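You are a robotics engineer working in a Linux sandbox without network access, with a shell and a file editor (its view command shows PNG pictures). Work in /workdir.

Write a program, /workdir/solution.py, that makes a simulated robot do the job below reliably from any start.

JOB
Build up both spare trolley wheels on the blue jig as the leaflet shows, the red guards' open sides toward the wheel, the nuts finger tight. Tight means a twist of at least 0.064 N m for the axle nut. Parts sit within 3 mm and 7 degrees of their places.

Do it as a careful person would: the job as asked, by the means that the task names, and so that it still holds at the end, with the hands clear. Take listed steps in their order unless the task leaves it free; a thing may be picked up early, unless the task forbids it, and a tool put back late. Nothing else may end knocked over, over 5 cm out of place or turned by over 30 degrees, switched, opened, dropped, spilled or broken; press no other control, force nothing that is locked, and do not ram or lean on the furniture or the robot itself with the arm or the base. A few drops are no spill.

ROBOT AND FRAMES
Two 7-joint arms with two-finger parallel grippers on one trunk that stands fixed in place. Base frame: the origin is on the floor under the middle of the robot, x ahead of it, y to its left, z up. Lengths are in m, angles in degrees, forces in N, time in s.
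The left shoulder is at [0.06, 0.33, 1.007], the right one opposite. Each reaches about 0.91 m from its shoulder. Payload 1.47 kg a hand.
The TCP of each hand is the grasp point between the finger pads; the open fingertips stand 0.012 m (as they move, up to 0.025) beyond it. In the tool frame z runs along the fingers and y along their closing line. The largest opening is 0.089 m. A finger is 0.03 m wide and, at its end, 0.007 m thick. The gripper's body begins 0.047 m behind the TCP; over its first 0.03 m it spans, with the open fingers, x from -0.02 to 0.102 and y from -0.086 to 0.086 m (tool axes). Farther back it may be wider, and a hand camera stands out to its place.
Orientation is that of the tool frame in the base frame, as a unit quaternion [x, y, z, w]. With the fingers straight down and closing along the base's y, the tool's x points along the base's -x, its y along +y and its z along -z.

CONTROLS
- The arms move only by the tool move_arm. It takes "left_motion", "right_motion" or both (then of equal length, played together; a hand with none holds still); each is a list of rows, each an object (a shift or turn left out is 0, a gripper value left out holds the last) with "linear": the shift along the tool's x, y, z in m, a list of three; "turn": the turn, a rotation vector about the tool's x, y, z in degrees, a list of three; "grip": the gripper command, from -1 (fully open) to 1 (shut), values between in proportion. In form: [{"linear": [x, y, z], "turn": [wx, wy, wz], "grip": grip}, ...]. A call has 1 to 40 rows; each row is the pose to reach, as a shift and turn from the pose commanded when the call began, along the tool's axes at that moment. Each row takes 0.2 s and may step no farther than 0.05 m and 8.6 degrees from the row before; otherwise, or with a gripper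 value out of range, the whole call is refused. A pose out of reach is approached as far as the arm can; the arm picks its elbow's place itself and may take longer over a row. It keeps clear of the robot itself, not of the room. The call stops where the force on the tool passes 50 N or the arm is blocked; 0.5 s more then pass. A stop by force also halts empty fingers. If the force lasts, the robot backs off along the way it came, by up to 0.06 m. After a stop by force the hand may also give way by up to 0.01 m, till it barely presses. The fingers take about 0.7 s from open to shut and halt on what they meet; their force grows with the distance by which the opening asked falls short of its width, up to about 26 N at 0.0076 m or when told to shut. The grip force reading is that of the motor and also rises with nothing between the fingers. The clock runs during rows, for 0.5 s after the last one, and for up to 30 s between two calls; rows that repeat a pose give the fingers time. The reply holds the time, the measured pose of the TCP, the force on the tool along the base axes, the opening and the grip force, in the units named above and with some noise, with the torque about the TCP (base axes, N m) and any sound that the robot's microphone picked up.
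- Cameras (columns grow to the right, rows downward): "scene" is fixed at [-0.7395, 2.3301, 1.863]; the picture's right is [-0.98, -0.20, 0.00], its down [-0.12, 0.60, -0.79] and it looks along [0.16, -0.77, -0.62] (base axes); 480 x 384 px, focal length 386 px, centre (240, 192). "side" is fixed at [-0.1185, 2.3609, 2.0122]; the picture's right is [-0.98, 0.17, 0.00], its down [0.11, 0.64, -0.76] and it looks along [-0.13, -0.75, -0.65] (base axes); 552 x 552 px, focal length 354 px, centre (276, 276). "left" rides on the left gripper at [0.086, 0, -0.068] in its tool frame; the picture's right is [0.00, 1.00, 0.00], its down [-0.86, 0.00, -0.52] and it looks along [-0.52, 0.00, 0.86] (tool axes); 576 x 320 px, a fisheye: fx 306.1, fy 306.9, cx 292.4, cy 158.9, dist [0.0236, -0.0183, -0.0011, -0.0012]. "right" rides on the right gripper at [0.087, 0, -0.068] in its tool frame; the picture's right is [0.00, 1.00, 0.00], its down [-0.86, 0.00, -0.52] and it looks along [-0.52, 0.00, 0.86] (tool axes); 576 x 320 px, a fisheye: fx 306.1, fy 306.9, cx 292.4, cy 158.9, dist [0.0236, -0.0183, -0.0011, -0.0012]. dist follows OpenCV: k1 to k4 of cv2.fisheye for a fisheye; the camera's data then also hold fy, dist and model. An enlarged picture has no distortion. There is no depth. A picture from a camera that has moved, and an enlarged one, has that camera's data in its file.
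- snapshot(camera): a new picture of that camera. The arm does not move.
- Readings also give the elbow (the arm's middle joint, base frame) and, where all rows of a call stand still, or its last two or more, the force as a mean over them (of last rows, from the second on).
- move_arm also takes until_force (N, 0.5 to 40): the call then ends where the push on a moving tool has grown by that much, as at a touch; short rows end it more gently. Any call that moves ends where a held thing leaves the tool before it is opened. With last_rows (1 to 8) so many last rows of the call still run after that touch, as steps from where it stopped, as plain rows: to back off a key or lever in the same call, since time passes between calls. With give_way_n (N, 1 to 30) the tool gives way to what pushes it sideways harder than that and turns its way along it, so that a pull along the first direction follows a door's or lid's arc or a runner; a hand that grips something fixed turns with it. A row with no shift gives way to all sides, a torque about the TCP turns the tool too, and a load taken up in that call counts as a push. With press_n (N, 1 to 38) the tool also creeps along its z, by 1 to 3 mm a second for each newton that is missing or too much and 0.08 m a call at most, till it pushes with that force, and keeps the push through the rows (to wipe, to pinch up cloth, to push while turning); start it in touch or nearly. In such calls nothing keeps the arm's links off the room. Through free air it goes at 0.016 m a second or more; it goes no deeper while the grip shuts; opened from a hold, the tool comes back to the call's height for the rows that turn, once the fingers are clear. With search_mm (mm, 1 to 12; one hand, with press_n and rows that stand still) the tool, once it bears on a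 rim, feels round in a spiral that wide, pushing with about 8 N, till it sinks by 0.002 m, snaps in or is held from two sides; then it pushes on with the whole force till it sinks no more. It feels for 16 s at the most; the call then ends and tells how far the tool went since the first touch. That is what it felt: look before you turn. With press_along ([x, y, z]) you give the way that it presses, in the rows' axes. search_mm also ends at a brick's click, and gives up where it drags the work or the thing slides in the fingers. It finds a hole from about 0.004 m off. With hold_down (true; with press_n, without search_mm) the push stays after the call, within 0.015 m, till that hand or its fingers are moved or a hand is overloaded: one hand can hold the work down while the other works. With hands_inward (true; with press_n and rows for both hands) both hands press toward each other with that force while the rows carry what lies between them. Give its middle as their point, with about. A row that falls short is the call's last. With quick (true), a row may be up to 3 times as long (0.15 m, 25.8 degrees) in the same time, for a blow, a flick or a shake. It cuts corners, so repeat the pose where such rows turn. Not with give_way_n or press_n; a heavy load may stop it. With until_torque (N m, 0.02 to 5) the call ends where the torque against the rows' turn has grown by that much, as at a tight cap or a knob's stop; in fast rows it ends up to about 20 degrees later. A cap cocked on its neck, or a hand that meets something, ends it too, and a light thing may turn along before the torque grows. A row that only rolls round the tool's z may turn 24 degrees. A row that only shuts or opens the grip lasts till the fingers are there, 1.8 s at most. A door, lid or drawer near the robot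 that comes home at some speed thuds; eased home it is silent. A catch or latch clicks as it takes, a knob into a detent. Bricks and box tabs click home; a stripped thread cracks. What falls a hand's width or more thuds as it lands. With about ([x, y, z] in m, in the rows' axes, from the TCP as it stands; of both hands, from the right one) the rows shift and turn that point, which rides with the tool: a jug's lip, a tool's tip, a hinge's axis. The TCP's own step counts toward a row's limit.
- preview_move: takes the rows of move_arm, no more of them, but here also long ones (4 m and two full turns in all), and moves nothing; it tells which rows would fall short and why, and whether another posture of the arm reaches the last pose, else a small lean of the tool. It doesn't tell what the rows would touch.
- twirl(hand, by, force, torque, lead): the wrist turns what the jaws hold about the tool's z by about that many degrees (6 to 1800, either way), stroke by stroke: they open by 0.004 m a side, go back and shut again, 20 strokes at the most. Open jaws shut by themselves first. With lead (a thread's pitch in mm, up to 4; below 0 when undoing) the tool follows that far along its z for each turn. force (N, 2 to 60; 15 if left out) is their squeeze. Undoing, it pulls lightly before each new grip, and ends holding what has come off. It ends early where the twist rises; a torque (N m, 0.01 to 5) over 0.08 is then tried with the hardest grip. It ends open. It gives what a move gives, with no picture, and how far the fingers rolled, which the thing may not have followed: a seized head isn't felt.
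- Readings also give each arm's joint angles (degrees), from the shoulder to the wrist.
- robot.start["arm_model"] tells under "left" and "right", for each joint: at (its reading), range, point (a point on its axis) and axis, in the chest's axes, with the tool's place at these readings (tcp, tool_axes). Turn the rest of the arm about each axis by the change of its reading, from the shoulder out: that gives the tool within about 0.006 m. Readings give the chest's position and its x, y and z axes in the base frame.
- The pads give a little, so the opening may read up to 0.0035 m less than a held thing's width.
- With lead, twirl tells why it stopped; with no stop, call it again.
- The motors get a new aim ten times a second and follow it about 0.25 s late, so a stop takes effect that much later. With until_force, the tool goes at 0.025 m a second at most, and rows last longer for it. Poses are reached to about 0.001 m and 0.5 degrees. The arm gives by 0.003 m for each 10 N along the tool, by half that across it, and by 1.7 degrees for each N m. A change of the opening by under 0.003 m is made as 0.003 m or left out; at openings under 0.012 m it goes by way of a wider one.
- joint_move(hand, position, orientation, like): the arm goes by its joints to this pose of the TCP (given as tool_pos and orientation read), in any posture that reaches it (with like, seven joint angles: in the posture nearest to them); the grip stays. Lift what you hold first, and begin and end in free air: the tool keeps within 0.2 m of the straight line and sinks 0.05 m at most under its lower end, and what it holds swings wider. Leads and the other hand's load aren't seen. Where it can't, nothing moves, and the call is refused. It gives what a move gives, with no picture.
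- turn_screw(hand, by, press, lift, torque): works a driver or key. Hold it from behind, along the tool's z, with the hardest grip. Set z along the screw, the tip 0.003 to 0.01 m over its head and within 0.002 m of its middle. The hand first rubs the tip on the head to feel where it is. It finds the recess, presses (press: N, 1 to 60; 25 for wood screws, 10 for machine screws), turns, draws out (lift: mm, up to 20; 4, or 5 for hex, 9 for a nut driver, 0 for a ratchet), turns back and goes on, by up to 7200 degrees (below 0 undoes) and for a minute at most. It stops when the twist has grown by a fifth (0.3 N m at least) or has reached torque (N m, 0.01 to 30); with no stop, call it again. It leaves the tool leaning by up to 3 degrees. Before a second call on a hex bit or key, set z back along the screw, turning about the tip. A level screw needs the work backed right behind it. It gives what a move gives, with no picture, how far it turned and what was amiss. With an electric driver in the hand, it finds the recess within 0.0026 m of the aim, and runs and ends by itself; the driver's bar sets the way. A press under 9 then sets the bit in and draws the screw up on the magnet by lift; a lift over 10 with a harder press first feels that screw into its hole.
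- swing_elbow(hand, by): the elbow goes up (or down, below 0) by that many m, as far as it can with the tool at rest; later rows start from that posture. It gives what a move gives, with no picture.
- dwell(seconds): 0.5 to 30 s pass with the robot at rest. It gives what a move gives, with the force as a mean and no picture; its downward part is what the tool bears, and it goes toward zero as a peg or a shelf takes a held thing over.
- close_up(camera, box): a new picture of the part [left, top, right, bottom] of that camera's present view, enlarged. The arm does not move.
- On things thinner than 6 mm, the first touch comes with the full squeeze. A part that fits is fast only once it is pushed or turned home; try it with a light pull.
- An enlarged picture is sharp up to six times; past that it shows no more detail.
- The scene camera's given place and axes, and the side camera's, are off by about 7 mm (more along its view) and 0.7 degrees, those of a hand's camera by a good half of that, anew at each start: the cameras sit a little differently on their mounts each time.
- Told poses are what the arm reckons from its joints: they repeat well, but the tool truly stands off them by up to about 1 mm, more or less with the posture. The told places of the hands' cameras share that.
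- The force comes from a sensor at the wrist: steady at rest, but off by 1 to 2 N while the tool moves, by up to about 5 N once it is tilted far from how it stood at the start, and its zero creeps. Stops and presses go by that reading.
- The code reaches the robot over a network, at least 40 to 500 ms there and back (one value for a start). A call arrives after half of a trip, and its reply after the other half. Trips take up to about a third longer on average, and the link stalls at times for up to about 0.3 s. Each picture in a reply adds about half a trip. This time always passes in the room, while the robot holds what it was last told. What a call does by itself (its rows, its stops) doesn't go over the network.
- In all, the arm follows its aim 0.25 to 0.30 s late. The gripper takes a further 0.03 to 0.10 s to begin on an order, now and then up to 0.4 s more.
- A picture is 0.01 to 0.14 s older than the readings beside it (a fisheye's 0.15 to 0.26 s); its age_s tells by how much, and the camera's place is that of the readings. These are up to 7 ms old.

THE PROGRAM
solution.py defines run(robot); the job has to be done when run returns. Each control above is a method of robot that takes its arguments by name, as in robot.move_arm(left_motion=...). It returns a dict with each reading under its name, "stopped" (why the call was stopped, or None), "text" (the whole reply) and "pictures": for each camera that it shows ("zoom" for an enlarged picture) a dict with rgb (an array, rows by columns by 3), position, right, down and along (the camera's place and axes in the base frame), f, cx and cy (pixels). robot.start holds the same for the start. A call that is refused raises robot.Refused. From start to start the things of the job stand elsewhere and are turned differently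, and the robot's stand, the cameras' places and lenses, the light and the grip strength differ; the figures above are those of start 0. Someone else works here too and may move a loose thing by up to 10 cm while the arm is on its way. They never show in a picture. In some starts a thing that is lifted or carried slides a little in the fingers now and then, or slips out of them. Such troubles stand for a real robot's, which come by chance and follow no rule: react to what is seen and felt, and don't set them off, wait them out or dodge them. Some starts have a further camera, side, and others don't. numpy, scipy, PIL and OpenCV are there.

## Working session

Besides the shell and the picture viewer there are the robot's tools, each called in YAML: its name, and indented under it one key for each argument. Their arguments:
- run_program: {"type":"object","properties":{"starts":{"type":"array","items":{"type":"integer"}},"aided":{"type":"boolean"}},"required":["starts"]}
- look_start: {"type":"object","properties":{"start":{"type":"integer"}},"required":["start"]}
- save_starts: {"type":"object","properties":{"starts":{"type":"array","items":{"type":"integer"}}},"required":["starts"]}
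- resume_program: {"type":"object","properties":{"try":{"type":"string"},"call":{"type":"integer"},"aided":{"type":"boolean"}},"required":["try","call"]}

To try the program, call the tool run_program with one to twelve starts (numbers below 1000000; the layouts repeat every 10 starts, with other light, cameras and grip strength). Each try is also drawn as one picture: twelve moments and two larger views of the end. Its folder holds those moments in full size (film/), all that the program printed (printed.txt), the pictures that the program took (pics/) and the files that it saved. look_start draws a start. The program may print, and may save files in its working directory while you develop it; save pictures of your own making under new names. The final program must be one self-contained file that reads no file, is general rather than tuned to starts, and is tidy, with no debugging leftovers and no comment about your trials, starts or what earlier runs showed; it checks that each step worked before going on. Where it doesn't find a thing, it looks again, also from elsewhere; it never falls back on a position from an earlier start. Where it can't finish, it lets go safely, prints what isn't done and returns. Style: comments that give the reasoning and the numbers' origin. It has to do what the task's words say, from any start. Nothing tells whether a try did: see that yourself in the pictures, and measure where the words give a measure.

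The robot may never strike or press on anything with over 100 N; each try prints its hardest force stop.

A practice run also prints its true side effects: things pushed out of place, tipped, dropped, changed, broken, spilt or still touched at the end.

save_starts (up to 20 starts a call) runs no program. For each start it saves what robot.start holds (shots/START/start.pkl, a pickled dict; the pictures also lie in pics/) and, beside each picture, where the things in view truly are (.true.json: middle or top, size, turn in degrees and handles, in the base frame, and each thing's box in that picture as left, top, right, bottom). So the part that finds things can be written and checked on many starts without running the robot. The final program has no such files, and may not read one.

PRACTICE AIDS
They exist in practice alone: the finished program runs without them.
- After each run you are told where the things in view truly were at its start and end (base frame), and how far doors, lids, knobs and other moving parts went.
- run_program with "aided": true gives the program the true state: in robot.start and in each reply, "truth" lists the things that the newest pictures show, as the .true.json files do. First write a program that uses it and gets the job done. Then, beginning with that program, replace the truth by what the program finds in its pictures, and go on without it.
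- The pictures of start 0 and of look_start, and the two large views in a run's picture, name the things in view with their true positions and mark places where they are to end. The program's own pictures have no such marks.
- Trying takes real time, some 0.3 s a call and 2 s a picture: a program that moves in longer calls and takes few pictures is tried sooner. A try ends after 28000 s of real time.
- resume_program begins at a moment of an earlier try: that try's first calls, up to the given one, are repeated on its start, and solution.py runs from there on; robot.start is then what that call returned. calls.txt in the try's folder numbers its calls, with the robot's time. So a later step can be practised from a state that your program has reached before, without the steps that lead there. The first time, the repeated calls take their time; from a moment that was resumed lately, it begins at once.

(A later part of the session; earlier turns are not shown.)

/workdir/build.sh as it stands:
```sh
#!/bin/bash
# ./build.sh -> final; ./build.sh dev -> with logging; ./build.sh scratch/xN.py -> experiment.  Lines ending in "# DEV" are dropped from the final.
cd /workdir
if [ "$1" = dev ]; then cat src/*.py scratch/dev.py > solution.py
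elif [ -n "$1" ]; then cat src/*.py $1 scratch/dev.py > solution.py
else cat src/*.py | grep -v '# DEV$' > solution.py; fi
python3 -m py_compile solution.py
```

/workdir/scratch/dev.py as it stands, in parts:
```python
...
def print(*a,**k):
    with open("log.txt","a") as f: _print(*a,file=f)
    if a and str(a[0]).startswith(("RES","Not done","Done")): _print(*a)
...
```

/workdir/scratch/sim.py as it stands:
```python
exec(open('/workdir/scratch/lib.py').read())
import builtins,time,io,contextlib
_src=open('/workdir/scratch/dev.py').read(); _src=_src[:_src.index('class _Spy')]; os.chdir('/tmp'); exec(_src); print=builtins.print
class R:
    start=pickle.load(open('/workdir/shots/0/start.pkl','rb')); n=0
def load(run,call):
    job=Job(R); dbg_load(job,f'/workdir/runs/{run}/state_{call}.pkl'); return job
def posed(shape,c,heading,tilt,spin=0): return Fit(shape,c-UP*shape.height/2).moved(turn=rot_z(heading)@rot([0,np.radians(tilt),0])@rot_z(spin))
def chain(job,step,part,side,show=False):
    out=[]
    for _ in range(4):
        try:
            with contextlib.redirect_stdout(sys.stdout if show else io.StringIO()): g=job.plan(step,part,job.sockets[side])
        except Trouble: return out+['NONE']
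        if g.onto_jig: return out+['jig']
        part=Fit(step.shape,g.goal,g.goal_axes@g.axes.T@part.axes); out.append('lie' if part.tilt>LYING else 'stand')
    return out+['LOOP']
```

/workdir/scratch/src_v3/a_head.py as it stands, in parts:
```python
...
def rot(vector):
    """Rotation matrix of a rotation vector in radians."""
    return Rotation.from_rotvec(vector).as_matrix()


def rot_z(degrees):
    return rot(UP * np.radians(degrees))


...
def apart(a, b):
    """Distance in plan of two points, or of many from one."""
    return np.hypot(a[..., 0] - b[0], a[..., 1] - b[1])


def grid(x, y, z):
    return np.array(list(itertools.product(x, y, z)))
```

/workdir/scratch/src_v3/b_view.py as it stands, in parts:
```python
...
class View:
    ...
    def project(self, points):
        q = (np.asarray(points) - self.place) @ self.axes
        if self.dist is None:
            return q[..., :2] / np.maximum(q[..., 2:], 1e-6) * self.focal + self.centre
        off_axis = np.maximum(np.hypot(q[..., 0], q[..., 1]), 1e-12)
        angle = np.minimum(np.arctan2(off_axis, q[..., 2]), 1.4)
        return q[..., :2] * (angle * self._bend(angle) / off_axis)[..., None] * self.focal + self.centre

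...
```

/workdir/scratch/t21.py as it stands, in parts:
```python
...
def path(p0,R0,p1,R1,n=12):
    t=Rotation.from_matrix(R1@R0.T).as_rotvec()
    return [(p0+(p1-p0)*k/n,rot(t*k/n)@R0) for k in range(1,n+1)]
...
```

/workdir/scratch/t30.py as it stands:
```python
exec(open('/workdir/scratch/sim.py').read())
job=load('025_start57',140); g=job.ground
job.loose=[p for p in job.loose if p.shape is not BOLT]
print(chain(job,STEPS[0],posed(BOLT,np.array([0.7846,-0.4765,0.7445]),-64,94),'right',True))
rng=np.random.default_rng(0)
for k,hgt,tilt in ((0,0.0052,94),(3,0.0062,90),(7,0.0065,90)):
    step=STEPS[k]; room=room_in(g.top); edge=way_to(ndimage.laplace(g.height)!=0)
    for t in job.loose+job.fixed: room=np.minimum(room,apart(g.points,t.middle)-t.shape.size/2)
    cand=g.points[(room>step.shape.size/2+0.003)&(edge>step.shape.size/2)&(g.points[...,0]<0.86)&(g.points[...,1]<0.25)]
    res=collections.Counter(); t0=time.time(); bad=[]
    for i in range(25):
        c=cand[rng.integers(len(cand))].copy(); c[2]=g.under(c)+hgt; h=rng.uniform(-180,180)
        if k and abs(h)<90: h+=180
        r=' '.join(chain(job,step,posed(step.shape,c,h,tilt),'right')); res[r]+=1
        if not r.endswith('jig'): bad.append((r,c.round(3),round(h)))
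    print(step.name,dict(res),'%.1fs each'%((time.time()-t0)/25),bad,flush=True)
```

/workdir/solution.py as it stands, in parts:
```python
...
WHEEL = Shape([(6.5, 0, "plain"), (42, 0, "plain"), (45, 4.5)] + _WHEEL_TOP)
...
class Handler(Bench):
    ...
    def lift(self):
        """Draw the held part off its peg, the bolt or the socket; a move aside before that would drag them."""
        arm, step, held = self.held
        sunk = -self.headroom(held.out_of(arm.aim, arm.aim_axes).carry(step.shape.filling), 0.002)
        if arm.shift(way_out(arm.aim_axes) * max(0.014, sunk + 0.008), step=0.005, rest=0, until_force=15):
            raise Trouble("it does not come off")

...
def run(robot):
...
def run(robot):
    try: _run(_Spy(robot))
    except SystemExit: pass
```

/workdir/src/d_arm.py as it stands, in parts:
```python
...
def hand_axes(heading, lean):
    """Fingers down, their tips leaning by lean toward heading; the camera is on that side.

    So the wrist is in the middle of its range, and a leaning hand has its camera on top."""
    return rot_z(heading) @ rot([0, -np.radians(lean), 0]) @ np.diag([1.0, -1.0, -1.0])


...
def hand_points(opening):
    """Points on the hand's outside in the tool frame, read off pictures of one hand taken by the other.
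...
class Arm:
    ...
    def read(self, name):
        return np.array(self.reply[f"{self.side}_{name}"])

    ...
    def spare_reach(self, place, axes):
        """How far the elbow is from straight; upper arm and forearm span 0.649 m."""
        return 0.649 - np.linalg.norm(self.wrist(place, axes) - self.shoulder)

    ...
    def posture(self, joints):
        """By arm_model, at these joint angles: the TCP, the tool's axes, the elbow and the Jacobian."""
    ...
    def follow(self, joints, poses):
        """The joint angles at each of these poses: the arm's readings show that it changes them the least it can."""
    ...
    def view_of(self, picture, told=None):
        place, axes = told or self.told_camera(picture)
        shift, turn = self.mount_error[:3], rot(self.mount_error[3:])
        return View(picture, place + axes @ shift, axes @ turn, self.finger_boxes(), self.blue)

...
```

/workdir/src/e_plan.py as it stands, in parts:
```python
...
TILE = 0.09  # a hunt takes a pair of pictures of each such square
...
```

View /workdir/scratch/a.png

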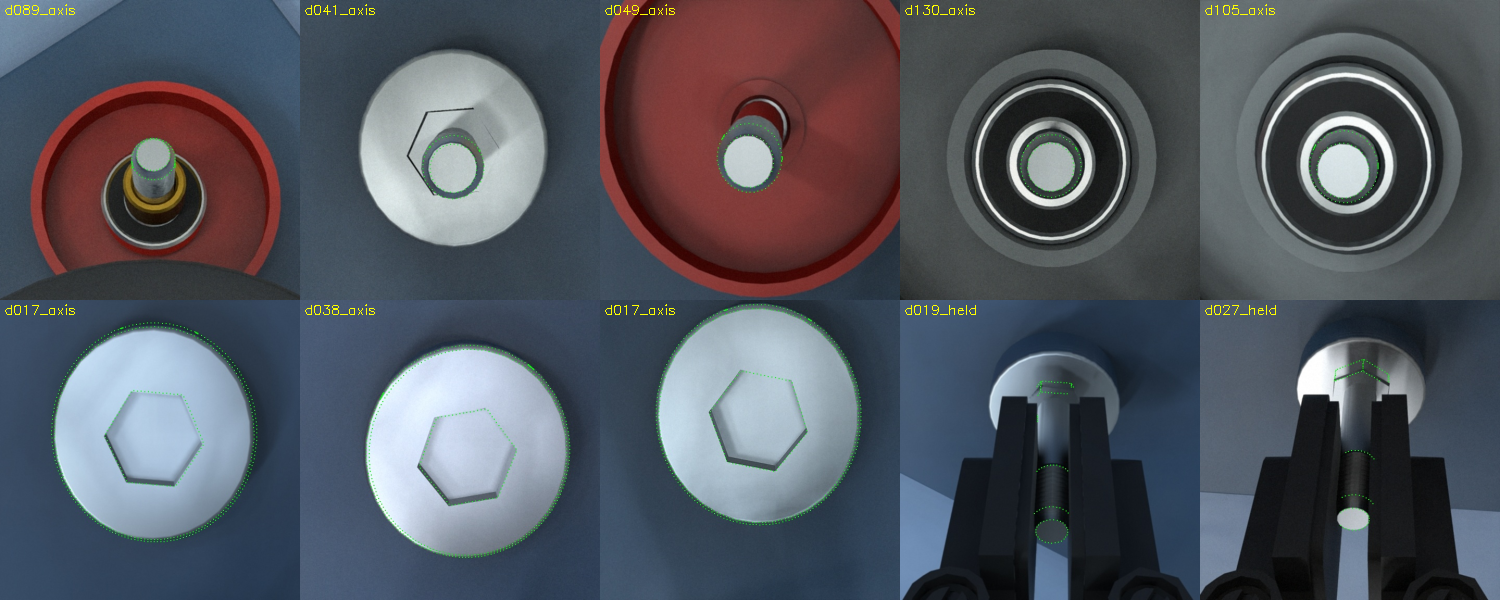

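```bash
cd /workdir; cat > scratch/t33.py <<'E'
exec(open('/workdir/scratch/sim.py').read())
job=load('026_start67',123 if os.path.exists('/workdir/runs/026_start67/state_123.pkl') else 0); arm=job.right
for wall in (-0.506,-0.556):
  for near in ([0.78,wall+0.08],[0.6,wall+0.13],[0.65,wall+0.22],[0.55,wall+0.07]):
    job.ground.wall=wall; near=np.array([*near,0.76])
    J=np.array([14.,4,-14,103,1,72,-1]); place,axes=np.array([.56,-.33,1.02]),hand_axes(0,0)
    steps=np.arange(-1,2)*TILE; spots=[s for s in grid(near[0]+steps,near[1]+steps,[0.76]) if s[1]>wall and 0.46<s[0]<0.95]
    gaps=[];j6=[];sp=[];tcpw=[];vis=[]
    for spot,back in sorted(itertools.product(spots,(0,0.04)),key=lambda w:apart(w[0],near)+w[1]):
        above=np.array([min(0.36+spot[0]/2,0.8)-back,max(spot[1],wall+0.2),0.97]); heading=-30*(spot[1]<wall+0.27)
        for eye in sorted((above+[0,a,0] for a in(-.07,.07)),key=lambda e:apart(e,place)):
            ax=hand_axes(heading,22+np.degrees(np.arctan2((spot-eye)@rot_z(heading)[:,0],0.22))); pl=eye-ax@arm.mount[0]
            tv=Rotation.from_matrix(ax@axes.T).as_rotvec(); poses=[(place+(pl-place)*k/8,rot(tv*k/8)@axes) for k in range(1,9)]
            for J in arm.follow(J,poses): gaps.append(arm.posture(J)[2][1]-wall); j6.append(J[5])
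            place,axes=pl,ax; sp.append(arm.spare_reach(pl,ax)); pts=hand_points(0.089)@ax.T+pl; tcpw.append((pts[:,1].min()-wall,pts[:,2].min()))
            v=arm.view_of(arm.lens,(pl+ax@arm.mount[0],ax@arm.mount[1])); vis.append(v.project(spot))
    vis=np.array(vis)
    print(wall,near,'gap %.3f J6 %.0f spare %.3f'%(min(gaps),min(j6),min(sp)),np.min(tcpw,0).round(3),'u',vis[:,0].min().round(),vis[:,0].max().round(),'v',vis[:,1].min().round(),vis[:,1].max().round(),J.round())
E
ls runs/026_start67/state*; python3 scratch/t33.py
```

```text
runs/026_start67/state_123.pkl
runs/026_start67/state_99.pkl
-0.506 [ 0.78  -0.426  0.76 ] gap 0.182 J6 -5 spare 0.113 [0.069 0.839] u 171.0 494.0 v 104.0 115.0 [ 21.  34. -27. 106. -45.   9.  76.]
-0.506 [ 0.6   -0.376  0.76 ] gap 0.172 J6 14 spare 0.165 [0.078 0.839] u 188.0 561.0 v 109.0 124.0 [ -6.  13.   9. 121. -23.  32.  50.]
-0.506 [ 0.65  -0.286  0.76 ] gap 0.180 J6 1 spare 0.156 [0.081 0.839] u 171.0 494.0 v 107.0 119.0 [ 29.  24. -12. 116. -40.   9.  57.]
-0.506 [ 0.55  -0.436  0.76 ] gap 0.149 J6 11 spare 0.189 [0.083 0.839] u 253.0 554.0 v 111.0 125.0 [ 27.  10. -27. 128. -10.  28.  39.]
-0.556 [ 0.78  -0.476  0.76 ] gap 0.218 J6 -9 spare 0.124 [0.069 0.839] u 171.0 494.0 v 104.0 115.0 [ 52.  53. -57. 103. -42.   1.  97.]
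-0.556 [ 0.6   -0.426  0.76 ] gap 0.214 J6 -9 spare 0.166 [0.078 0.839] u 188.0 561.0 v 109.0 124.0 [ 56.  25. -47. 124. -32.  14.  75.]
-0.556 [ 0.65  -0.336  0.76 ] gap 0.204 J6 0 spare 0.157 [0.081 0.839] u 171.0 494.0 v 107.0 119.0 [ 17.  22.  -5. 119. -46.   7.  57.]
-0.556 [ 0.55  -0.486  0.76 ] gap 0.209 J6 14 spare 0.188 [0.083 0.839] u 253.0 554.0 v 111.0 125.0 [ 12.  14.  -3. 126. -64.  24.  96.]
```

```bash
cd /workdir; ./build.sh dev; python3 - <<'E'
import ast,sys
src=open('solution.py').read(); ast.parse(src)
import subprocess; print(subprocess.run('python3 -m pyflakes solution.py 2>&1 | head',shell=True,capture_output=True,text=True).stdout)
E
timeout 200 python3 scratch/t30.py 2>&1 | head -4
rm -rf runs/01[0-6]*/pics runs/00*/pics; df -h /workdir | tail -1
```

```text
python3.13: No module named pyflakes
   plan right turn -53 lean 28 awk 33; end turn -143 lean 28 lie [-30.  -0.  12.]
   plan right turn 38 lean 54 awk 58; end turn -58 lean -40 stand [ 7.   0.  43.4]
   plan right turn 0 lean 0 awk 0; end turn 14 lean 0 jig [ 0.   0.  48.2]
['lie', 'stand', 'jig']
/dev/vda        252G  3.3G   78G   4% /
```

run_program:
  starts: [80,81,82,83,85,86,87,88,89,95,96,97]
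  aided: true

```text
start 80: the program ran to its end; ended at 1330 s after 491 calls; force stops 0; side effects: none; picture: runs/027_start80/film.png
truly, at the start (base frame, m): axle bolt middle [0.605, -0.129, 0.761], turned -22.0 degrees; thread guard middle [0.595, 0.256, 0.762], turned 13.0 degrees; thread guard middle [0.679, 0.276, 0.756], turned 13.0 degrees; ball bearing middle [0.628, -0.225, 0.761], turned 10.0 degrees; ball bearing middle [0.637, -0.28, 0.761], turned 10.0 degrees; brass spacer middle [0.685, -0.215, 0.763], turned 10.0 degrees; spare wheel middle [0.81, 0.03, 0.752], turned -119.0 degrees; axle bolt middle [0.562, -0.358, 0.761], turned -72.0 degrees; thread guard middle [0.615, 0.172, 0.762], turned 13.0 degrees; thread guard middle [0.699, 0.192, 0.756], turned 13.0 degrees; ball bearing middle [0.647, -0.335, 0.761], turned 10.0 degrees; ball bearing middle [0.657, -0.39, 0.761], turned 10.0 degrees; brass spacer middle [0.695, -0.27, 0.763], turned 10.0 degrees; spare wheel middle [0.904, 0.173, 0.752], turned -93.0 degrees; axle nut middle [0.704, -0.325, 0.761], turned 10.0 degrees; axle nut middle [0.714, -0.38, 0.761], turned 10.0 degrees
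truly, at the end (base frame, m): axle bolt middle [0.685, 0.03, 0.781], turned -34.0 degrees; thread guard middle [0.685, 0.03, 0.769], turned -6.0 degrees; thread guard middle [0.685, 0.03, 0.79], turned -123.0 degrees; ball bearing middle [0.685, 0.03, 0.771], turned 25.0 degrees; ball bearing middle [0.685, -0.1, 0.788], turned 28.0 degrees; brass spacer middle [0.685, -0.1, 0.78], turned 16.0 degrees; spare wheel middle [0.685, 0.03, 0.78], turned -129.0 degrees; axle bolt middle [0.685, -0.1, 0.781], turned -34.0 degrees; thread guard middle [0.685, -0.1, 0.769], turned -12.0 degrees; thread guard middle [0.685, -0.1, 0.79], turned 144.0 degrees; ball bearing middle [0.685, 0.03, 0.788], turned 52.0 degrees; ball bearing middle [0.685, -0.1, 0.771], turned 28.0 degrees; brass spacer middle [0.685, 0.03, 0.78], turned 29.0 degrees; spare wheel middle [0.684, -0.1, 0.78], turned -123.0 degrees; axle nut middle [0.685, 0.03, 0.799], turned -124.0 degrees; axle nut middle [0.685, -0.1, 0.799], turned -134.0 degrees
RES press upper bearing -0.3 [-1.7 -1.2  5.6]
RES press upper guard -0.5 [-2.8 -1.6  7.2]
Done: both wheels are built up and their nuts are tight.

start 81: the program ran to its end; ended at 1560 s after 517 calls; force stops 0; side effects: none; picture: runs/027_start81/film.png
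truly, at the start (base frame, m): axle bolt middle [0.526, -0.061, 0.761], turned 122.0 degrees; thread guard middle [0.596, 0.305, 0.762], turned -10.0 degrees; thread guard middle [0.681, 0.29, 0.756], turned -10.0 degrees; ball bearing middle [0.607, -0.237, 0.761], turned -6.0 degrees; ball bearing middle [0.601, -0.293, 0.761], turned -6.0 degrees; brass spacer middle [0.665, -0.243, 0.763], turned -6.0 degrees; spare wheel middle [0.815, 0.028, 0.752], turned -178.0 degrees; axle bolt middle [0.808, -0.148, 0.761], turned 57.0 degrees; thread guard middle [0.581, 0.221, 0.762], turned -10.0 degrees; thread guard middle [0.665, 0.205, 0.756], turned -10.0 degrees; ball bearing middle [0.595, -0.348, 0.761], turned -6.0 degrees; ball bearing middle [0.589, -0.404, 0.761], turned -6.0 degrees; brass spacer middle [0.659, -0.299, 0.763], turned -6.0 degrees; spare wheel middle [0.862, 0.208, 0.752], turned 61.0 degrees; axle nut middle [0.652, -0.355, 0.761], turned -6.0 degrees; axle nut middle [0.646, -0.41, 0.761], turned -6.0 degrees
truly, at the end (base frame, m): axle bolt middle [0.685, 0.03, 0.781], turned 146.0 degrees; thread guard middle [0.685, -0.1, 0.769], turned -49.0 degrees; thread guard middle [0.685, 0.03, 0.79], turned 152.0 degrees; ball bearing middle [0.685, 0.03, 0.788], turned -2.0 degrees; ball bearing middle [0.685, -0.1, 0.788], turned -12.0 degrees; brass spacer middle [0.685, -0.1, 0.78], turned -14.0 degrees; spare wheel middle [0.685, 0.03, 0.78], turned 165.0 degrees; axle bolt middle [0.685, -0.1, 0.781], turned 86.0 degrees; thread guard middle [0.685, 0.03, 0.769], turned -37.0 degrees; thread guard middle [0.685, -0.1, 0.79], turned 122.0 degrees; ball bearing middle [0.685, -0.1, 0.771], turned 0.0 degrees; ball bearing middle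 [0.685, 0.03, 0.771], turned 24.0 degrees; brass spacer middle [0.685, 0.03, 0.78], turned -92.0 degrees; spare wheel middle [0.684, -0.1, 0.78], turned 30.0 degrees; axle nut middle [0.685, 0.03, 0.799], turned 179.0 degrees; axle nut middle [0.685, -0.1, 0.799], turned -130.0 degrees
RES search
RES trouble spacer left it slipped out of the fingers 243
RES press upper bearing -0.3 [-0.9  0.1  7.1]
RES press upper bearing -0.5 [-1.5  0.6  8.5]
Done: both wheels are built up and their nuts are tight.

start 82: the program ran to its end; ended at 1375 s after 492 calls; force stops 0; side effects: none; picture: runs/027_start82/film.png
truly, at the start (base frame, m): axle bolt middle [0.572, -0.383, 0.761], turned 110.0 degrees; thread guard middle [0.615, 0.279, 0.762], turned -29.0 degrees; thread guard middle [0.69, 0.237, 0.756], turned -29.0 degrees; ball bearing middle [0.648, -0.203, 0.761], turned -7.0 degrees; ball bearing middle [0.641, -0.259, 0.761], turned -7.0 degrees; brass spacer middle [0.705, -0.21, 0.763], turned -7.0 degrees; spare wheel middle [0.831, -0.054, 0.752], turned 171.0 degrees; axle bolt middle [0.699, -0.436, 0.761], turned 153.0 degrees; thread guard middle [0.573, 0.204, 0.762], turned -29.0 degrees; thread guard middle [0.649, 0.162, 0.756], turned -29.0 degrees; ball bearing middle [0.635, -0.314, 0.761], turned -7.0 degrees; ball bearing middle [0.628, -0.37, 0.761], turned -7.0 degrees; brass spacer middle [0.699, -0.266, 0.763], turned -7.0 degrees; spare wheel middle [0.915, 0.18, 0.752], turned -32.0 degrees; axle nut middle [0.692, -0.321, 0.761], turned -7.0 degrees; axle nut middle [0.686, -0.377, 0.761], turned -7.0 degrees
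truly, at the end (base frame, m): axle bolt middle [0.685, 0.03, 0.781], turned 146.0 degrees; thread guard middle [0.685, 0.03, 0.769], turned -58.0 degrees; thread guard middle [0.685, 0.03, 0.79], turned 147.0 degrees; ball bearing middle [0.685, 0.03, 0.788], turned -55.0 degrees; ball bearing middle [0.685, -0.1, 0.788], turned -91.0 degrees; brass spacer middle [0.685, -0.1, 0.78], turned -59.0 degrees; spare wheel middle [0.685, 0.03, 0.78], turned 171.0 degrees; axle bolt middle [0.685, -0.1, 0.781], turned -154.0 degrees; thread guard middle [0.685, -0.1, 0.769], turned -60.0 degrees; thread guard middle [0.685, -0.1, 0.79], turned -100.0 degrees; ball bearing middle [0.685, -0.1, 0.771], turned 3.0 degrees; ball bearing middle [0.685, 0.03, 0.771], turned 19.0 degrees; brass spacer middle [0.685, 0.03, 0.78], turned -23.0 degrees; spare wheel middle [0.685, -0.1, 0.78], turned -63.0 degrees; axle nut middle [0.685, 0.03, 0.799], turned 176.0 degrees; axle nut middle [0.685, -0.1, 0.799], turned 166.0 degrees
RES search
RES search
RES press upper bearing -0.4 [-2.1 -1.4  6.8]
Done: both wheels are built up and their nuts are tight.

start 83: the program ran to its end; ended at 1321 s after 485 calls; force stops 0; side effects: none; picture: runs/027_start83/film.png
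truly, at the start (base frame, m): axle bolt middle [0.565, -0.097, 0.761], turned 19.0 degrees; thread guard middle [0.59, 0.315, 0.762], turned -7.0 degrees; thread guard middle [0.676, 0.305, 0.756], turned -7.0 degrees; ball bearing middle [0.658, -0.202, 0.761], turned -6.0 degrees; ball bearing middle [0.652, -0.257, 0.761], turned -6.0 degrees; brass spacer middle [0.715, -0.208, 0.763], turned -6.0 degrees; spare wheel middle [0.817, -0.018, 0.752], turned 46.0 degrees; axle bolt middle [0.564, -0.165, 0.761], turned -10.0 degrees; thread guard middle [0.58, 0.23, 0.762], turned -7.0 degrees; thread guard middle [0.665, 0.22, 0.756], turned -7.0 degrees; ball bearing middle [0.645, -0.313, 0.761], turned -6.0 degrees; ball bearing middle [0.639, -0.369, 0.761], turned -6.0 degrees; brass spacer middle [0.709, -0.264, 0.763], turned -6.0 degrees; spare wheel middle [0.883, 0.285, 0.752], turned 156.0 degrees; axle nut middle [0.703, -0.319, 0.761], turned -6.0 degrees; axle nut middle [0.697, -0.375, 0.761], turned -6.0 degrees
truly, at the end (base frame, m): axle bolt middle [0.685, 0.03, 0.781], turned 26.0 degrees; thread guard middle [0.685, -0.1, 0.769], turned -49.0 degrees; thread guard middle [0.685, 0.03, 0.79], turned 8.0 degrees; ball bearing middle [0.685, 0.03, 0.771], turned 9.0 degrees; ball bearing middle [0.685, -0.1, 0.788], turned -11.0 degrees; brass spacer middle [0.685, -0.1, 0.78], turned -14.0 degrees; spare wheel middle [0.685, 0.03, 0.78], turned 49.0 degrees; axle bolt middle [0.685, -0.1, 0.781], turned -34.0 degrees; thread guard middle [0.685, 0.03, 0.769], turned -29.0 degrees; thread guard middle [0.685, -0.1, 0.79], turned -160.0 degrees; ball bearing middle [0.685, 0.03, 0.788], turned 20.0 degrees; ball bearing middle [0.685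, -0.1, 0.771], turned 11.0 degrees; brass spacer middle [0.685, 0.03, 0.78], turned 7.0 degrees; spare wheel middle [0.685, -0.1, 0.78], turned 119.0 degrees; axle nut middle [0.685, -0.1, 0.799], turned 166.0 degrees; axle nut middle [0.685, 0.03, 0.799], turned 176.0 degrees
RES press upper bearing -0.4 [-1.  -0.9  6.9]
Done: both wheels are built up and their nuts are tight.

start 85: the program ran to its end; ended at 1404 s after 514 calls; force stops 0; side effects: none; picture: runs/027_start85/film.png
truly, at the start (base frame, m): axle bolt middle [0.558, -0.333, 0.761], turned -95.0 degrees; thread guard middle [0.582, 0.177, 0.762], turned -7.0 degrees; thread guard middle [0.667, 0.167, 0.756], turned -7.0 degrees; ball bearing middle [0.633, -0.321, 0.761], turned 4.0 degrees; ball bearing middle [0.636, -0.376, 0.761], turned 4.0 degrees; brass spacer middle [0.69, -0.317, 0.763], turned 4.0 degrees; spare wheel middle [0.545, -0.077, 0.752], turned -83.0 degrees; axle bolt middle [0.552, -0.462, 0.761], turned -105.0 degrees; thread guard middle [0.571, 0.092, 0.762], turned -7.0 degrees; thread guard middle [0.657, 0.081, 0.756], turned -7.0 degrees; ball bearing middle [0.64, -0.432, 0.761], turned 4.0 degrees; ball bearing middle [0.643, -0.488, 0.761], turned 4.0 degrees; brass spacer middle [0.694, -0.373, 0.763], turned 4.0 degrees; spare wheel middle [0.815, -0.032, 0.752], turned 98.0 degrees; axle nut middle [0.697, -0.429, 0.761], turned 4.0 degrees; axle nut middle [0.701, -0.485, 0.761], turned 4.0 degrees
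truly, at the end (base frame, m): axle bolt middle [0.685, -0.2, 0.781], turned -94.0 degrees; thread guard middle [0.685, -0.2, 0.769], turned -50.0 degrees; thread guard middle [0.685, -0.2, 0.79], turned 13.0 degrees; ball bearing middle [0.685, -0.07, 0.788], turned -4.0 degrees; ball bearing middle [0.685, -0.2, 0.788], turned 15.0 degrees; brass spacer middle [0.685, -0.2, 0.78], turned 5.0 degrees; spare wheel middle [0.685, -0.2, 0.78], turned -107.0 degrees; axle bolt middle [0.685, -0.07, 0.781], turned -94.0 degrees; thread guard middle [0.685, -0.07, 0.769], turned -31.0 degrees; thread guard middle [0.685, -0.07, 0.79], turned -17.0 degrees; brass spacer middle [0.685, -0.07, 0.78], turned 19.0 degrees; spare wheel middle [0.685, -0.07, 0.78], turned 94.0 degrees; axle nut middle [0.685, -0.2, 0.799], turned -140.0 degrees; axle nut middle [0.685, -0.07, 0.799], turned -131.0 degrees; pink box left front ear middle [0.564, 0.426, 0.741], turned to -0.0 degrees (shut 90.0, open 0.0); pink box inner wall middle [0.675, 0.372, 0.741], turned to 0.0 degrees (shut 90.0, open 0.0)
truly, parts that move: pink box left front ear turns from 90 (shut) to 0 (open) degrees: -0 at the start, -0 to -0 on the way, -0 at the end; pink box inner wall turns from 90 (shut) to 0 (open) degrees: 0 at the start, 0 to 0 on the way, 0 at the end
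RES search
RES press upper bearing -0.3 [-2.4 -1.5  8.4]
RES press upper guard -0.4 [-2.1 -1.3  8.9]
RES press upper guard -0.4 [-1.7 -0.8  9.2]
Done: both wheels are built up and their nuts are tight.

start 86: the program ran to its end; ended at 1416 s after 509 calls; force stops 0; side effects: none; picture: runs/027_start86/film.png
truly, at the start (base frame, m): axle bolt middle [0.531, -0.38, 0.761], turned 62.0 degrees; thread guard middle [0.596, 0.281, 0.762], turned 14.0 degrees; thread guard middle [0.679, 0.302, 0.756], turned 14.0 degrees; ball bearing middle [0.584, -0.215, 0.761], turned 5.0 degrees; ball bearing middle [0.589, -0.27, 0.761], turned 5.0 degrees; brass spacer middle [0.642, -0.209, 0.763], turned 5.0 degrees; spare wheel middle [0.821, 0.035, 0.752], turned 59.0 degrees; axle bolt middle [0.867, -0.301, 0.761], turned 145.0 degrees; thread guard middle [0.617, 0.198, 0.762], turned 14.0 degrees; thread guard middle [0.7, 0.219, 0.756], turned 14.0 degrees; ball bearing middle [0.594, -0.326, 0.761], turned 5.0 degrees; ball bearing middle [0.599, -0.382, 0.761], turned 5.0 degrees; brass spacer middle [0.647, -0.265, 0.763], turned 5.0 degrees; spare wheel middle [0.889, 0.195, 0.752], turned 18.0 degrees; axle nut middle [0.652, -0.321, 0.761], turned 5.0 degrees; axle nut middle [0.657, -0.377, 0.761], turned 5.0 degrees
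truly, at the end (base frame, m): axle bolt middle [0.685, 0.03, 0.781], turned 86.0 degrees; thread guard middle [0.685, 0.03, 0.769], turned -17.0 degrees; thread guard middle [0.685, 0.03, 0.79], turned -25.0 degrees; ball bearing middle [0.685, 0.03, 0.771], turned 15.0 degrees; ball bearing middle [0.685, -0.1, 0.788], turned 8.0 degrees; brass spacer middle [0.685, -0.1, 0.78], turned -5.0 degrees; spare wheel middle [0.685, 0.029, 0.78], turned 41.0 degrees; axle bolt middle [0.685, -0.1, 0.781], turned 146.0 degrees; thread guard middle [0.685, -0.1, 0.769], turned -11.0 degrees; thread guard middle [0.685, -0.1, 0.79], turned -4.0 degrees; ball bearing middle [0.685, -0.1, 0.771], turned 27.0 degrees; ball bearing middle [0.685, 0.03, 0.788], turned -11.0 degrees; brass spacer middle [0.685, 0.03, 0.78], turned 13.0 degrees; spare wheel middle [0.685, -0.1, 0.78], turned -16.0 degrees; axle nut middle [0.685, 0.03, 0.799], turned -124.0 degrees; axle nut middle [0.685, -0.1, 0.799], turned -134.0 degrees
RES search
RES trouble wheel left it is not as it was seen 278
RES press upper bearing -0.5 [-0.2 -0.5  6.6]
RES press upper guard -0.4 [-0.8 -0.2  6.6]
Done: both wheels are built up and their nuts are tight.

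start 87: the program ran to its end; ended at 1055 s after 414 calls; force stops 0; side effects: none; picture: runs/027_start87/film.png
truly, at the start (base frame, m): 
truly, at the end (base frame, m): axle bolt middle [0.685, -0.02, 0.781], turned -90.0 degrees; thread guard middle [0.685, -0.02, 0.769], turned -46.0 degrees; thread guard middle [0.747, 0.209, 0.756], turned -27.0 degrees; ball bearing middle [0.666, -0.251, 0.761], turned -3.0 degrees; ball bearing middle [0.663, -0.307, 0.761], turned -3.0 degrees; brass spacer middle [0.685, -0.15, 0.78], turned 8.0 degrees; spare wheel middle [0.685, -0.02, 0.78], turned 1.0 degrees; axle bolt middle [0.685, -0.15, 0.781], turned -150.0 degrees; thread guard middle [0.686, -0.15, 0.769], turned -51.0 degrees; thread guard middle [0.708, 0.132, 0.756], turned -27.0 degrees; ball bearing middle [0.685, -0.15, 0.771], turned 21.0 degrees; ball bearing middle [0.685, -0.02, 0.771], turned 37.0 degrees; brass spacer middle [0.686, -0.02, 0.78], turned 23.0 degrees; spare wheel middle [0.962, 0.253, 0.752], turned -105.0 degrees; axle nut middle [0.718, -0.366, 0.761], turned -3.0 degrees; axle nut middle [0.715, -0.422, 0.761], turned -3.0 degrees
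RES trouble wheel right it is not as it was seen 330
RES trouble wheel right there is no way to take it 339
RES trouble wheel right there is no way to take it 348
RES trouble wheel right there is no way to take it 357
RES trouble wheel right there is no way to take it 366
RES trouble wheel right there is no way to take it 375
RES trouble wheel right there is no way to take it 384
RES trouble wheel right there is no way to take it 393
RES trouble wheel right there is no way to take it 402
RES trouble wheel right there is no way to take it 411
Not done: right wheel, left upper bearing, right upper bearing, left upper guard, right upper guard, left nut, right nut.  At the first: it is not as it was seen; there is no way to take it.

start 88: the program ran to its end; ended at 1342 s after 481 calls; force stops 0; side effects: none; picture: runs/027_start88/film.png
truly, at the start (base frame, m): axle bolt middle [0.567, -0.157, 0.761], turned 65.0 degrees; thread guard middle [0.562, 0.288, 0.762], turned -2.0 degrees; thread guard middle [0.648, 0.286, 0.756], turned -2.0 degrees; ball bearing middle [0.673, -0.208, 0.761], turned -1.0 degrees; ball bearing middle [0.672, -0.264, 0.761], turned -1.0 degrees; brass spacer middle [0.731, -0.209, 0.763], turned -1.0 degrees; spare wheel middle [0.874, 0.154, 0.752], turned -124.0 degrees; axle bolt middle [0.553, -0.088, 0.761], turned -7.0 degrees; thread guard middle [0.56, 0.202, 0.762], turned -2.0 degrees; thread guard middle [0.646, 0.2, 0.756], turned -2.0 degrees; ball bearing middle [0.671, -0.32, 0.761], turned -1.0 degrees; ball bearing middle [0.671, -0.376, 0.761], turned -1.0 degrees; brass spacer middle [0.73, -0.265, 0.763], turned -1.0 degrees; spare wheel middle [0.908, 0.29, 0.752], turned 172.0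 degrees; axle nut middle [0.729, -0.321, 0.761], turned -1.0 degrees; axle nut middle [0.729, -0.377, 0.761], turned -1.0 degrees
truly, at the end (base frame, m): axle bolt middle [0.685, -0.1, 0.781], turned 86.0 degrees; thread guard middle [0.685, -0.1, 0.769], turned -34.0 degrees; thread guard middle [0.685, 0.03, 0.79], turned 142.0 degrees; ball bearing middle [0.685, 0.03, 0.771], turned 10.0 degrees; ball bearing middle [0.685, -0.1, 0.788], turned -16.0 degrees; brass spacer middle [0.685, -0.1, 0.78], turned -11.0 degrees; spare wheel middle [0.685, -0.1, 0.78], turned -153.0 degrees; axle bolt middle [0.685, 0.03, 0.781], turned 26.0 degrees; thread guard middle [0.685, 0.03, 0.769], turned -18.0 degrees; thread guard middle [0.685, -0.1, 0.79], turned -158.0 degrees; ball bearing middle [0.685, -0.1, 0.771], turned 15.0 degrees; ball bearing middle [0.685, 0.03, 0.788], turned 19.0 degrees; brass spacer middle [0.685, 0.03, 0.78], turned 16.0 degrees; spare wheel middle [0.685, 0.03, 0.78], turned 145.0 degrees; axle nut middle [0.685, 0.03, 0.799], turned 177.0 degrees; axle nut middle [0.685, -0.1, 0.799], turned -134.0 degrees
RES search
Done: both wheels are built up and their nuts are tight.

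start 89: the program ran to its end; ended at 1409 s after 516 calls; force stops 0; side effects: none; picture: runs/027_start89/film.png
truly, at the start (base frame, m): axle bolt middle [0.593, -0.227, 0.761], turned -105.0 degrees; thread guard middle [0.585, 0.176, 0.762], turned 16.0 degrees; thread guard middle [0.668, 0.2, 0.756], turned 16.0 degrees; ball bearing middle [0.612, -0.353, 0.761], turned 0.0 degrees; ball bearing middle [0.613, -0.409, 0.761], turned 0.0 degrees; brass spacer middle [0.67, -0.353, 0.763], turned 0.0 degrees; spare wheel middle [0.849, -0.001, 0.752], turned -95.0 degrees; axle bolt middle [0.703, -0.515, 0.771], turned 45.0 degrees; thread guard middle [0.609, 0.094, 0.762], turned 16.0 degrees; thread guard middle [0.692, 0.118, 0.756], turned 16.0 degrees; ball bearing middle [0.613, -0.465, 0.761], turned 0.0 degrees; ball bearing middle [0.614, -0.521, 0.761], turned 0.0 degrees; brass spacer middle [0.671, -0.409, 0.763], turned 0.0 degrees; spare wheel middle [0.896, 0.143, 0.752], turned 34.0 degrees; axle nut middle [0.671, -0.465, 0.761], turned 0.0 degrees; axle nut middle [0.672, -0.521, 0.761], turned 0.0 degrees
truly, at the end (base frame, m): axle bolt middle [0.685, -0.07, 0.781], turned -94.0 degrees; thread guard middle [0.685, -0.2, 0.769], turned -20.0 degrees; thread guard middle [0.685, -0.2, 0.79], turned -84.0 degrees; ball bearing middle [0.685, -0.07, 0.788], turned -37.0 degrees; brass spacer middle [0.685, -0.07, 0.78], turned -6.0 degrees; spare wheel middle [0.685, -0.07, 0.78], turned -115.0 degrees; axle bolt middle [0.685, -0.2, 0.781], turned 86.0 degrees; thread guard middle [0.685, -0.07, 0.769], turned -16.0 degrees; thread guard middle [0.685, -0.07, 0.79], turned -72.0 degrees; spare wheel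 middle [0.685, -0.2, 0.78], turned -2.0 degrees; axle nut middle [0.685, -0.2, 0.799], turned -142.0 degrees; axle nut middle [0.685, -0.07, 0.799], turned -126.0 degrees; pink box left front ear middle [0.564, 0.426, 0.741], turned to -0.0 degrees (shut 90.0, open 0.0); pink box inner wall middle [0.675, 0.372, 0.741], turned to 0.0 degrees (shut 90.0, open 0.0); pink box wall top middle [0.675, 0.399, 0.741], turned to -0.0 degrees (shut 90.0, open 0.0); axle parts board middle [0.671, -0.437, 0.751], turned -90.0 degrees
truly, parts that move: pink box left front ear turns from 90 (shut) to 0 (open) degrees: -0 at the start, -0 to -0 on the way, -0 at the end; pink box inner wall turns from 90 (shut) to 0 (open) degrees: 0 at the start, 0 to 0 on the way, 0 at the end; pink box wall top turns from 90 (shut) to 0 (open) degrees: -0 at the start, -0 to -0 on the way, -0 at the end
RES search
RES press wheel -0.5 [-1.7 -1.5  7.3]
RES press upper bearing -0.4 [-1.5 -0.9  7.3]
RES press upper bearing -0.3 [-2.3 -0.5  7.8]
Done: both wheels are built up and their nuts are tight.

start 95: the program ran to its end; ended at 1414 s after 498 calls; force stops 0; side effects: none; picture: runs/027_start95/film.png
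truly, at the start (base frame, m): axle bolt middle [0.558, -0.333, 0.761], turned -95.0 degrees; thread guard middle [0.582, 0.177, 0.762], turned -7.0 degrees; thread guard middle [0.667, 0.167, 0.756], turned -7.0 degrees; ball bearing middle [0.633, -0.321, 0.761], turned 4.0 degrees; ball bearing middle [0.636, -0.376, 0.761], turned 4.0 degrees; brass spacer middle [0.69, -0.317, 0.763], turned 4.0 degrees; spare wheel middle [0.545, -0.077, 0.752], turned -83.0 degrees; axle bolt middle [0.552, -0.462, 0.761], turned -105.0 degrees; thread guard middle [0.571, 0.092, 0.762], turned -7.0 degrees; thread guard middle [0.657, 0.081, 0.756], turned -7.0 degrees; ball bearing middle [0.64, -0.432, 0.761], turned 4.0 degrees; ball bearing middle [0.643, -0.488, 0.761], turned 4.0 degrees; brass spacer middle [0.694, -0.373, 0.763], turned 4.0 degrees; spare wheel middle [0.815, -0.032, 0.752], turned 98.0 degrees; axle nut middle [0.697, -0.429, 0.761], turned 4.0 degrees; axle nut middle [0.701, -0.485, 0.761], turned 4.0 degrees
truly, at the end (base frame, m): axle bolt middle [0.685, -0.07, 0.781], turned -94.0 degrees; thread guard middle [0.685, -0.07, 0.769], turned -38.0 degrees; thread guard middle [0.685, -0.2, 0.79], turned -49.0 degrees; ball bearing middle [0.685, -0.07, 0.788], turned -66.0 degrees; ball bearing middle [0.685, -0.2, 0.788], turned 11.0 degrees; brass spacer middle [0.685, -0.07, 0.78], turned -8.0 degrees; spare wheel middle [0.685, -0.2, 0.78], turned -104.0 degrees; axle bolt middle [0.685, -0.2, 0.781], turned -94.0 degrees; thread guard middle [0.685, -0.2, 0.769], turned -40.0 degrees; thread guard middle [0.685, -0.07, 0.79], turned -133.0 degrees; ball bearing middle [0.685, -0.2, 0.771], turned 21.0 degrees; brass spacer middle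 [0.685, -0.2, 0.78], turned 9.0 degrees; spare wheel middle [0.685, -0.07, 0.78], turned 90.0 degrees; axle nut middle [0.685, -0.2, 0.799], turned -143.0 degrees; axle nut middle [0.685, -0.07, 0.799], turned -124.0 degrees; pink box left front ear middle [0.564, 0.426, 0.741], turned to -0.0 degrees (shut 90.0, open 0.0)
truly, parts that move: pink box left front ear turns from 90 (shut) to 0 (open) degrees: -0 at the start, -0 to -0 on the way, -0 at the end
RES search
Done: both wheels are built up and their nuts are tight.

start 96: the program ran to its end; ended at 1475 s after 558 calls; force stops 0; side effects: none; picture: runs/027_start96/film.png
truly, at the start (base frame, m): axle bolt middle [0.531, -0.38, 0.761], turned 62.0 degrees; thread guard middle [0.596, 0.281, 0.762], turned 14.0 degrees; thread guard middle [0.679, 0.302, 0.756], turned 14.0 degrees; ball bearing middle [0.584, -0.215, 0.761], turned 5.0 degrees; ball bearing middle [0.589, -0.27, 0.761], turned 5.0 degrees; brass spacer middle [0.642, -0.209, 0.763], turned 5.0 degrees; spare wheel middle [0.821, 0.035, 0.752], turned 59.0 degrees; axle bolt middle [0.867, -0.301, 0.761], turned 145.0 degrees; thread guard middle [0.617, 0.198, 0.762], turned 14.0 degrees; thread guard middle [0.7, 0.219, 0.756], turned 14.0 degrees; ball bearing middle [0.594, -0.326, 0.761], turned 5.0 degrees; ball bearing middle [0.599, -0.382, 0.761], turned 5.0 degrees; brass spacer middle [0.647, -0.265, 0.763], turned 5.0 degrees; spare wheel middle [0.889, 0.195, 0.752], turned 18.0 degrees; axle nut middle [0.652, -0.321, 0.761], turned 5.0 degrees; axle nut middle [0.657, -0.377, 0.761], turned 5.0 degrees
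truly, at the end (base frame, m): axle bolt middle [0.685, -0.1, 0.781], turned 86.0 degrees; thread guard middle [0.685, 0.03, 0.769], turned -16.0 degrees; thread guard middle [0.685, 0.03, 0.79], turned 69.0 degrees; ball bearing middle [0.685, 0.03, 0.771], turned 16.0 degrees; ball bearing middle [0.685, -0.1, 0.788], turned 12.0 degrees; brass spacer middle [0.685, -0.1, 0.78], turned 9.0 degrees; spare wheel middle [0.684, 0.03, 0.78], turned 46.0 degrees; axle bolt middle [0.685, 0.03, 0.781], turned 86.0 degrees; thread guard middle [0.685, -0.1, 0.769], turned -10.0 degrees; thread guard middle [0.685, -0.1, 0.79], turned 131.0 degrees; ball bearing middle [0.685, 0.03, 0.788], turned -14.0 degrees; ball bearing middle [0.685, -0.1, 0.771], turned 31.0 degrees; brass spacer middle [0.685, 0.03, 0.78], turned -14.0 degrees; spare wheel middle [0.685, -0.1, 0.78], turned -13.0 degrees; axle nut middle [0.685, 0.03, 0.799], turned -118.0 degrees; axle nut middle [0.685, -0.1, 0.799], turned -134.0 degrees
RES trouble bolt left it slipped out of the fingers 114
RES trouble wheel right it slipped out of the fingers 352
RES press upper bearing -0.2 [-1.3 -2.   6.8]
RES press upper bearing -0.2 [-2.5 -1.   7.6]
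Done: both wheels are built up and their nuts are tight.

start 97: the program ran to its end; ended at 1469 s after 528 calls; force stops 0; side effects: none; picture: runs/027_start97/film.png
truly, at the start (base frame, m): 
truly, at the end (base frame, m): axle bolt middle [0.685, -0.02, 0.781], turned -93.0 degrees; thread guard middle [0.685, -0.02, 0.769], turned -47.0 degrees; thread guard middle [0.685, -0.02, 0.79], turned 124.0 degrees; ball bearing middle [0.685, -0.15, 0.788], turned -9.0 degrees; ball bearing middle [0.685, -0.02, 0.788], turned -1.0 degrees; brass spacer middle [0.685, -0.02, 0.78], turned -2.0 degrees; spare wheel middle [0.685, -0.02, 0.78], turned -2.0 degrees; axle bolt middle [0.685, -0.15, 0.781], turned -154.0 degrees; thread guard middle [0.685, -0.15, 0.769], turned -50.0 degrees; thread guard middle [0.685, -0.15, 0.79], turned -168.0 degrees; ball bearing middle [0.685, -0.02, 0.771], turned 28.0 degrees; ball bearing middle [0.685, -0.15, 0.771], turned 28.0 degrees; brass spacer middle [0.685, -0.15, 0.78], turned 14.0 degrees; spare wheel middle [0.685, -0.15, 0.78], turned -132.0 degrees; axle nut middle [0.685, -0.02, 0.799], turned 173.0 degrees; axle nut middle [0.685, -0.15, 0.799], turned -131.0 degrees
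RES search
RES search
RES press upper bearing -0.3 [-2.1 -0.4  7.6]
RES press upper bearing -0.5 [-2.5  0.1  7.7]
Done: both wheels are built up and their nuts are tight.
```

```bash
cd /workdir; cp -r src scratch/src_v4; grep -E "fit hunt|wall" runs/027_start87/log.txt | tail -4; ls runs/027_start87/state*; for s in 81 82 85 86 88 89 95 97; do echo == $s; grep -B7 -A5 "RES search" runs/027_start$s/log.txt | grep -E "off |fit axis|slid|press_n|held_wide" | sed -E 's/ +/ /g; s/\[ /[/g; s/move_arm (right|left) \{[^}]*\}/\1/; s/J \[[^]]*\] E-?[0-9.]+//' | tr '\n' '|' | cut -c1-700; echo; done
```

```text
   fit hunt WHEEL [961.64 254.42 739.43] yaw -0.1 tilt 0.5 sup 0.68 d104
   fit hunt WHEEL [960.99 253.98 741.16] yaw -0.0 tilt 0.4 sup 0.67 d106
   fit hunt WHEEL [961.21 254.15 740.64] yaw 0.0 tilt 0.3 sup 0.67 d108
   fit hunt WHEEL [961.06 254.01 741.03] yaw -0.0 tilt 0.4 sup 0.67 d110
runs/027_start87/state_120.pkl
runs/027_start87/state_177.pkl
runs/027_start87/state_198.pkl
runs/027_start87/state_219.pkl
runs/027_start87/state_240.pkl
runs/027_start87/state_261.pkl
runs/027_start87/state_282.pkl
runs/027_start87/state_303.pkl
runs/027_start87/state_324.pkl
runs/027_start87/state_99.pkl
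== 81
 slid [0.65 0.18 0.03] [-0.1 0.1 0. ]| off [0.85 -0.1 3.56] to go 3.6| off [1.04 -0.4 3.76] to go 3.8|#121 t411 left [0.6847, 0.0295, 0.804] F [1.8, 0.5, 6.5] op 0.0077 g 26.4  the left tool went since the first touch: [-0.0008, 0.0003, -0.0067]| off [1.09 -0.08 -3.04] to go -3.0|

== 82
 off [0.09 0.41 7.78]| off [0.49 0.31 2.88] to go 2.9| off [0.68 0.24 2.89] to go 2.9|#120 t370 right [0.6839, 0.0292, 0.8031] F [-2.3, 0.8, 7.8] op 0.008 g 20.7  the right tool went since the first touch: [-0.0002, -0.0002, -0.0076]| off [0.72 0.18 -4.6 ] to go -4.6| off [-0.07 0.2 7.91]| off [0.05 0.23 3.51] to go 3.5| off [0.94 1.06 3.51] to go 3.5|#143 t428 right [0.6853, -0.0997, 0.8043] F [3.8, 1.7, 6.8] op 0.008 g 20.7  the right tool went since the first touch: [-0.001, -0.0004, -0.0026]| off [0.38 0.51 -3.7 ] to go -3.7|

== 85
 fit held_wide BOLT [683.25 -200.02 757.34] yaw 25.2 tilt 5.3 sup 0.37 d028| slid [-0.36 0.03 0.09] [1.1 -0.7 5.3]| off [-0.47 0.45 3.1 ] to go 3.1| off [-0.17 0.45 3.4 ] to go 3.4|#153 t481 right [0.6856, -0.2009, 0.8055] F [0.8, 0.3, 8.9] op 0.0076 g 27.9  the right tool went since the first touch: [-0.0008, -0.0001, -0.0057]| off [0.36 0.47 -2.1 ] to go -2.1|

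== 86
 off [0.39 -0.31 7.46]| off [0.59 -0.41 3.16] to go 3.2| off [0.49 -0.41 3.16] to go 3.2|#120 t374 right [0.6852, 0.0295, 0.8059] F [-3.6, 1.6, 7.6] op 0.008 g 28.2  the right tool went since the first touch: [0.0005, 0.0003, -0.0015]| off [0.9 -0.24 -2.14] to go -2.1|

== 88
 slid [0.42 0.19 0.26] [-0. -0.1 0.2]| off [0.37 0.34 3.05] to go 3.1| off [0.47 0.64 3.35] to go 3.4|#142 t429 right [0.6856, -0.1003, 0.8064] F [-5.0, -0.2, 8.0] op 0.0075 g 27.9  the right tool went since the first touch: [0.0, -0.0006, -0.0048]| off [0.92 0.45 -1.64] to go -1.6|

== 89
 off [0.45 0.04 8.27]| off [0.65 0.34 3.07] to go 3.1| off [0.97 0.45 2.97] to go 3.0|#130 t406 right [0.6845, -0.0699, 0.8045] F [0.2, 1.4, 5.9] op 0.0076 g 27.9  the right tool went since the first touch: [-0.0009, -0.0003, -0.0067]| off [0.93 0.83 -3.52] to go -3.5|

== 95
 off [0.75 -0.01 8.21]| off [0.45 0.29 3.11] to go 3.1| off [0.94 0.39 3.11] to go 3.1|#130 t419 right [0.6846, -0.0703, 0.8043] F [1.2, 2.5, 6.7] op 0.0077 g 23.0  the right tool went since the first touch: [-0.0011, -0.0002, -0.0069]| off [0.9 0.17 -3.57] to go -3.6|

== 97
 slid [-0.79 0.2 -0.41] [-0. -0. 0.4]| off [-0. 0.75 7.4 ]| off [0.5 0.61 3.91] to go 3.9| off [0.8 0.75 3.9 ] to go 3.9|#116 t405 right [0.6866, -0.0183, 0.8076] F [0.6, 3.4, 5.0] op 0.0076 g 21.8  the right tool went since the first touch: [-0.0013, -0.0011, -0.0058]| off [1.01 0.2 -2.26] to go -2.3| off [-0.04 -0.04 8.5 ]| slid [0.15 0.1 -0.2 ] [-0.4 -0.2 -1.3]| off [0.13 -0.21 3.3 ] to go 3.3| off [0.43 -0.21 3.5 ] to go 3.5|#176 t537 right [0.6846, -0.1501, 0.8026] F [-0.3, 1.6, 7.0] op 0.008 g 22.3  the right tool went since the first touch: [-0.0007, -0.0001, -0.0091]| off [0.97 0.15 -5.69] to go -5.7|
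```

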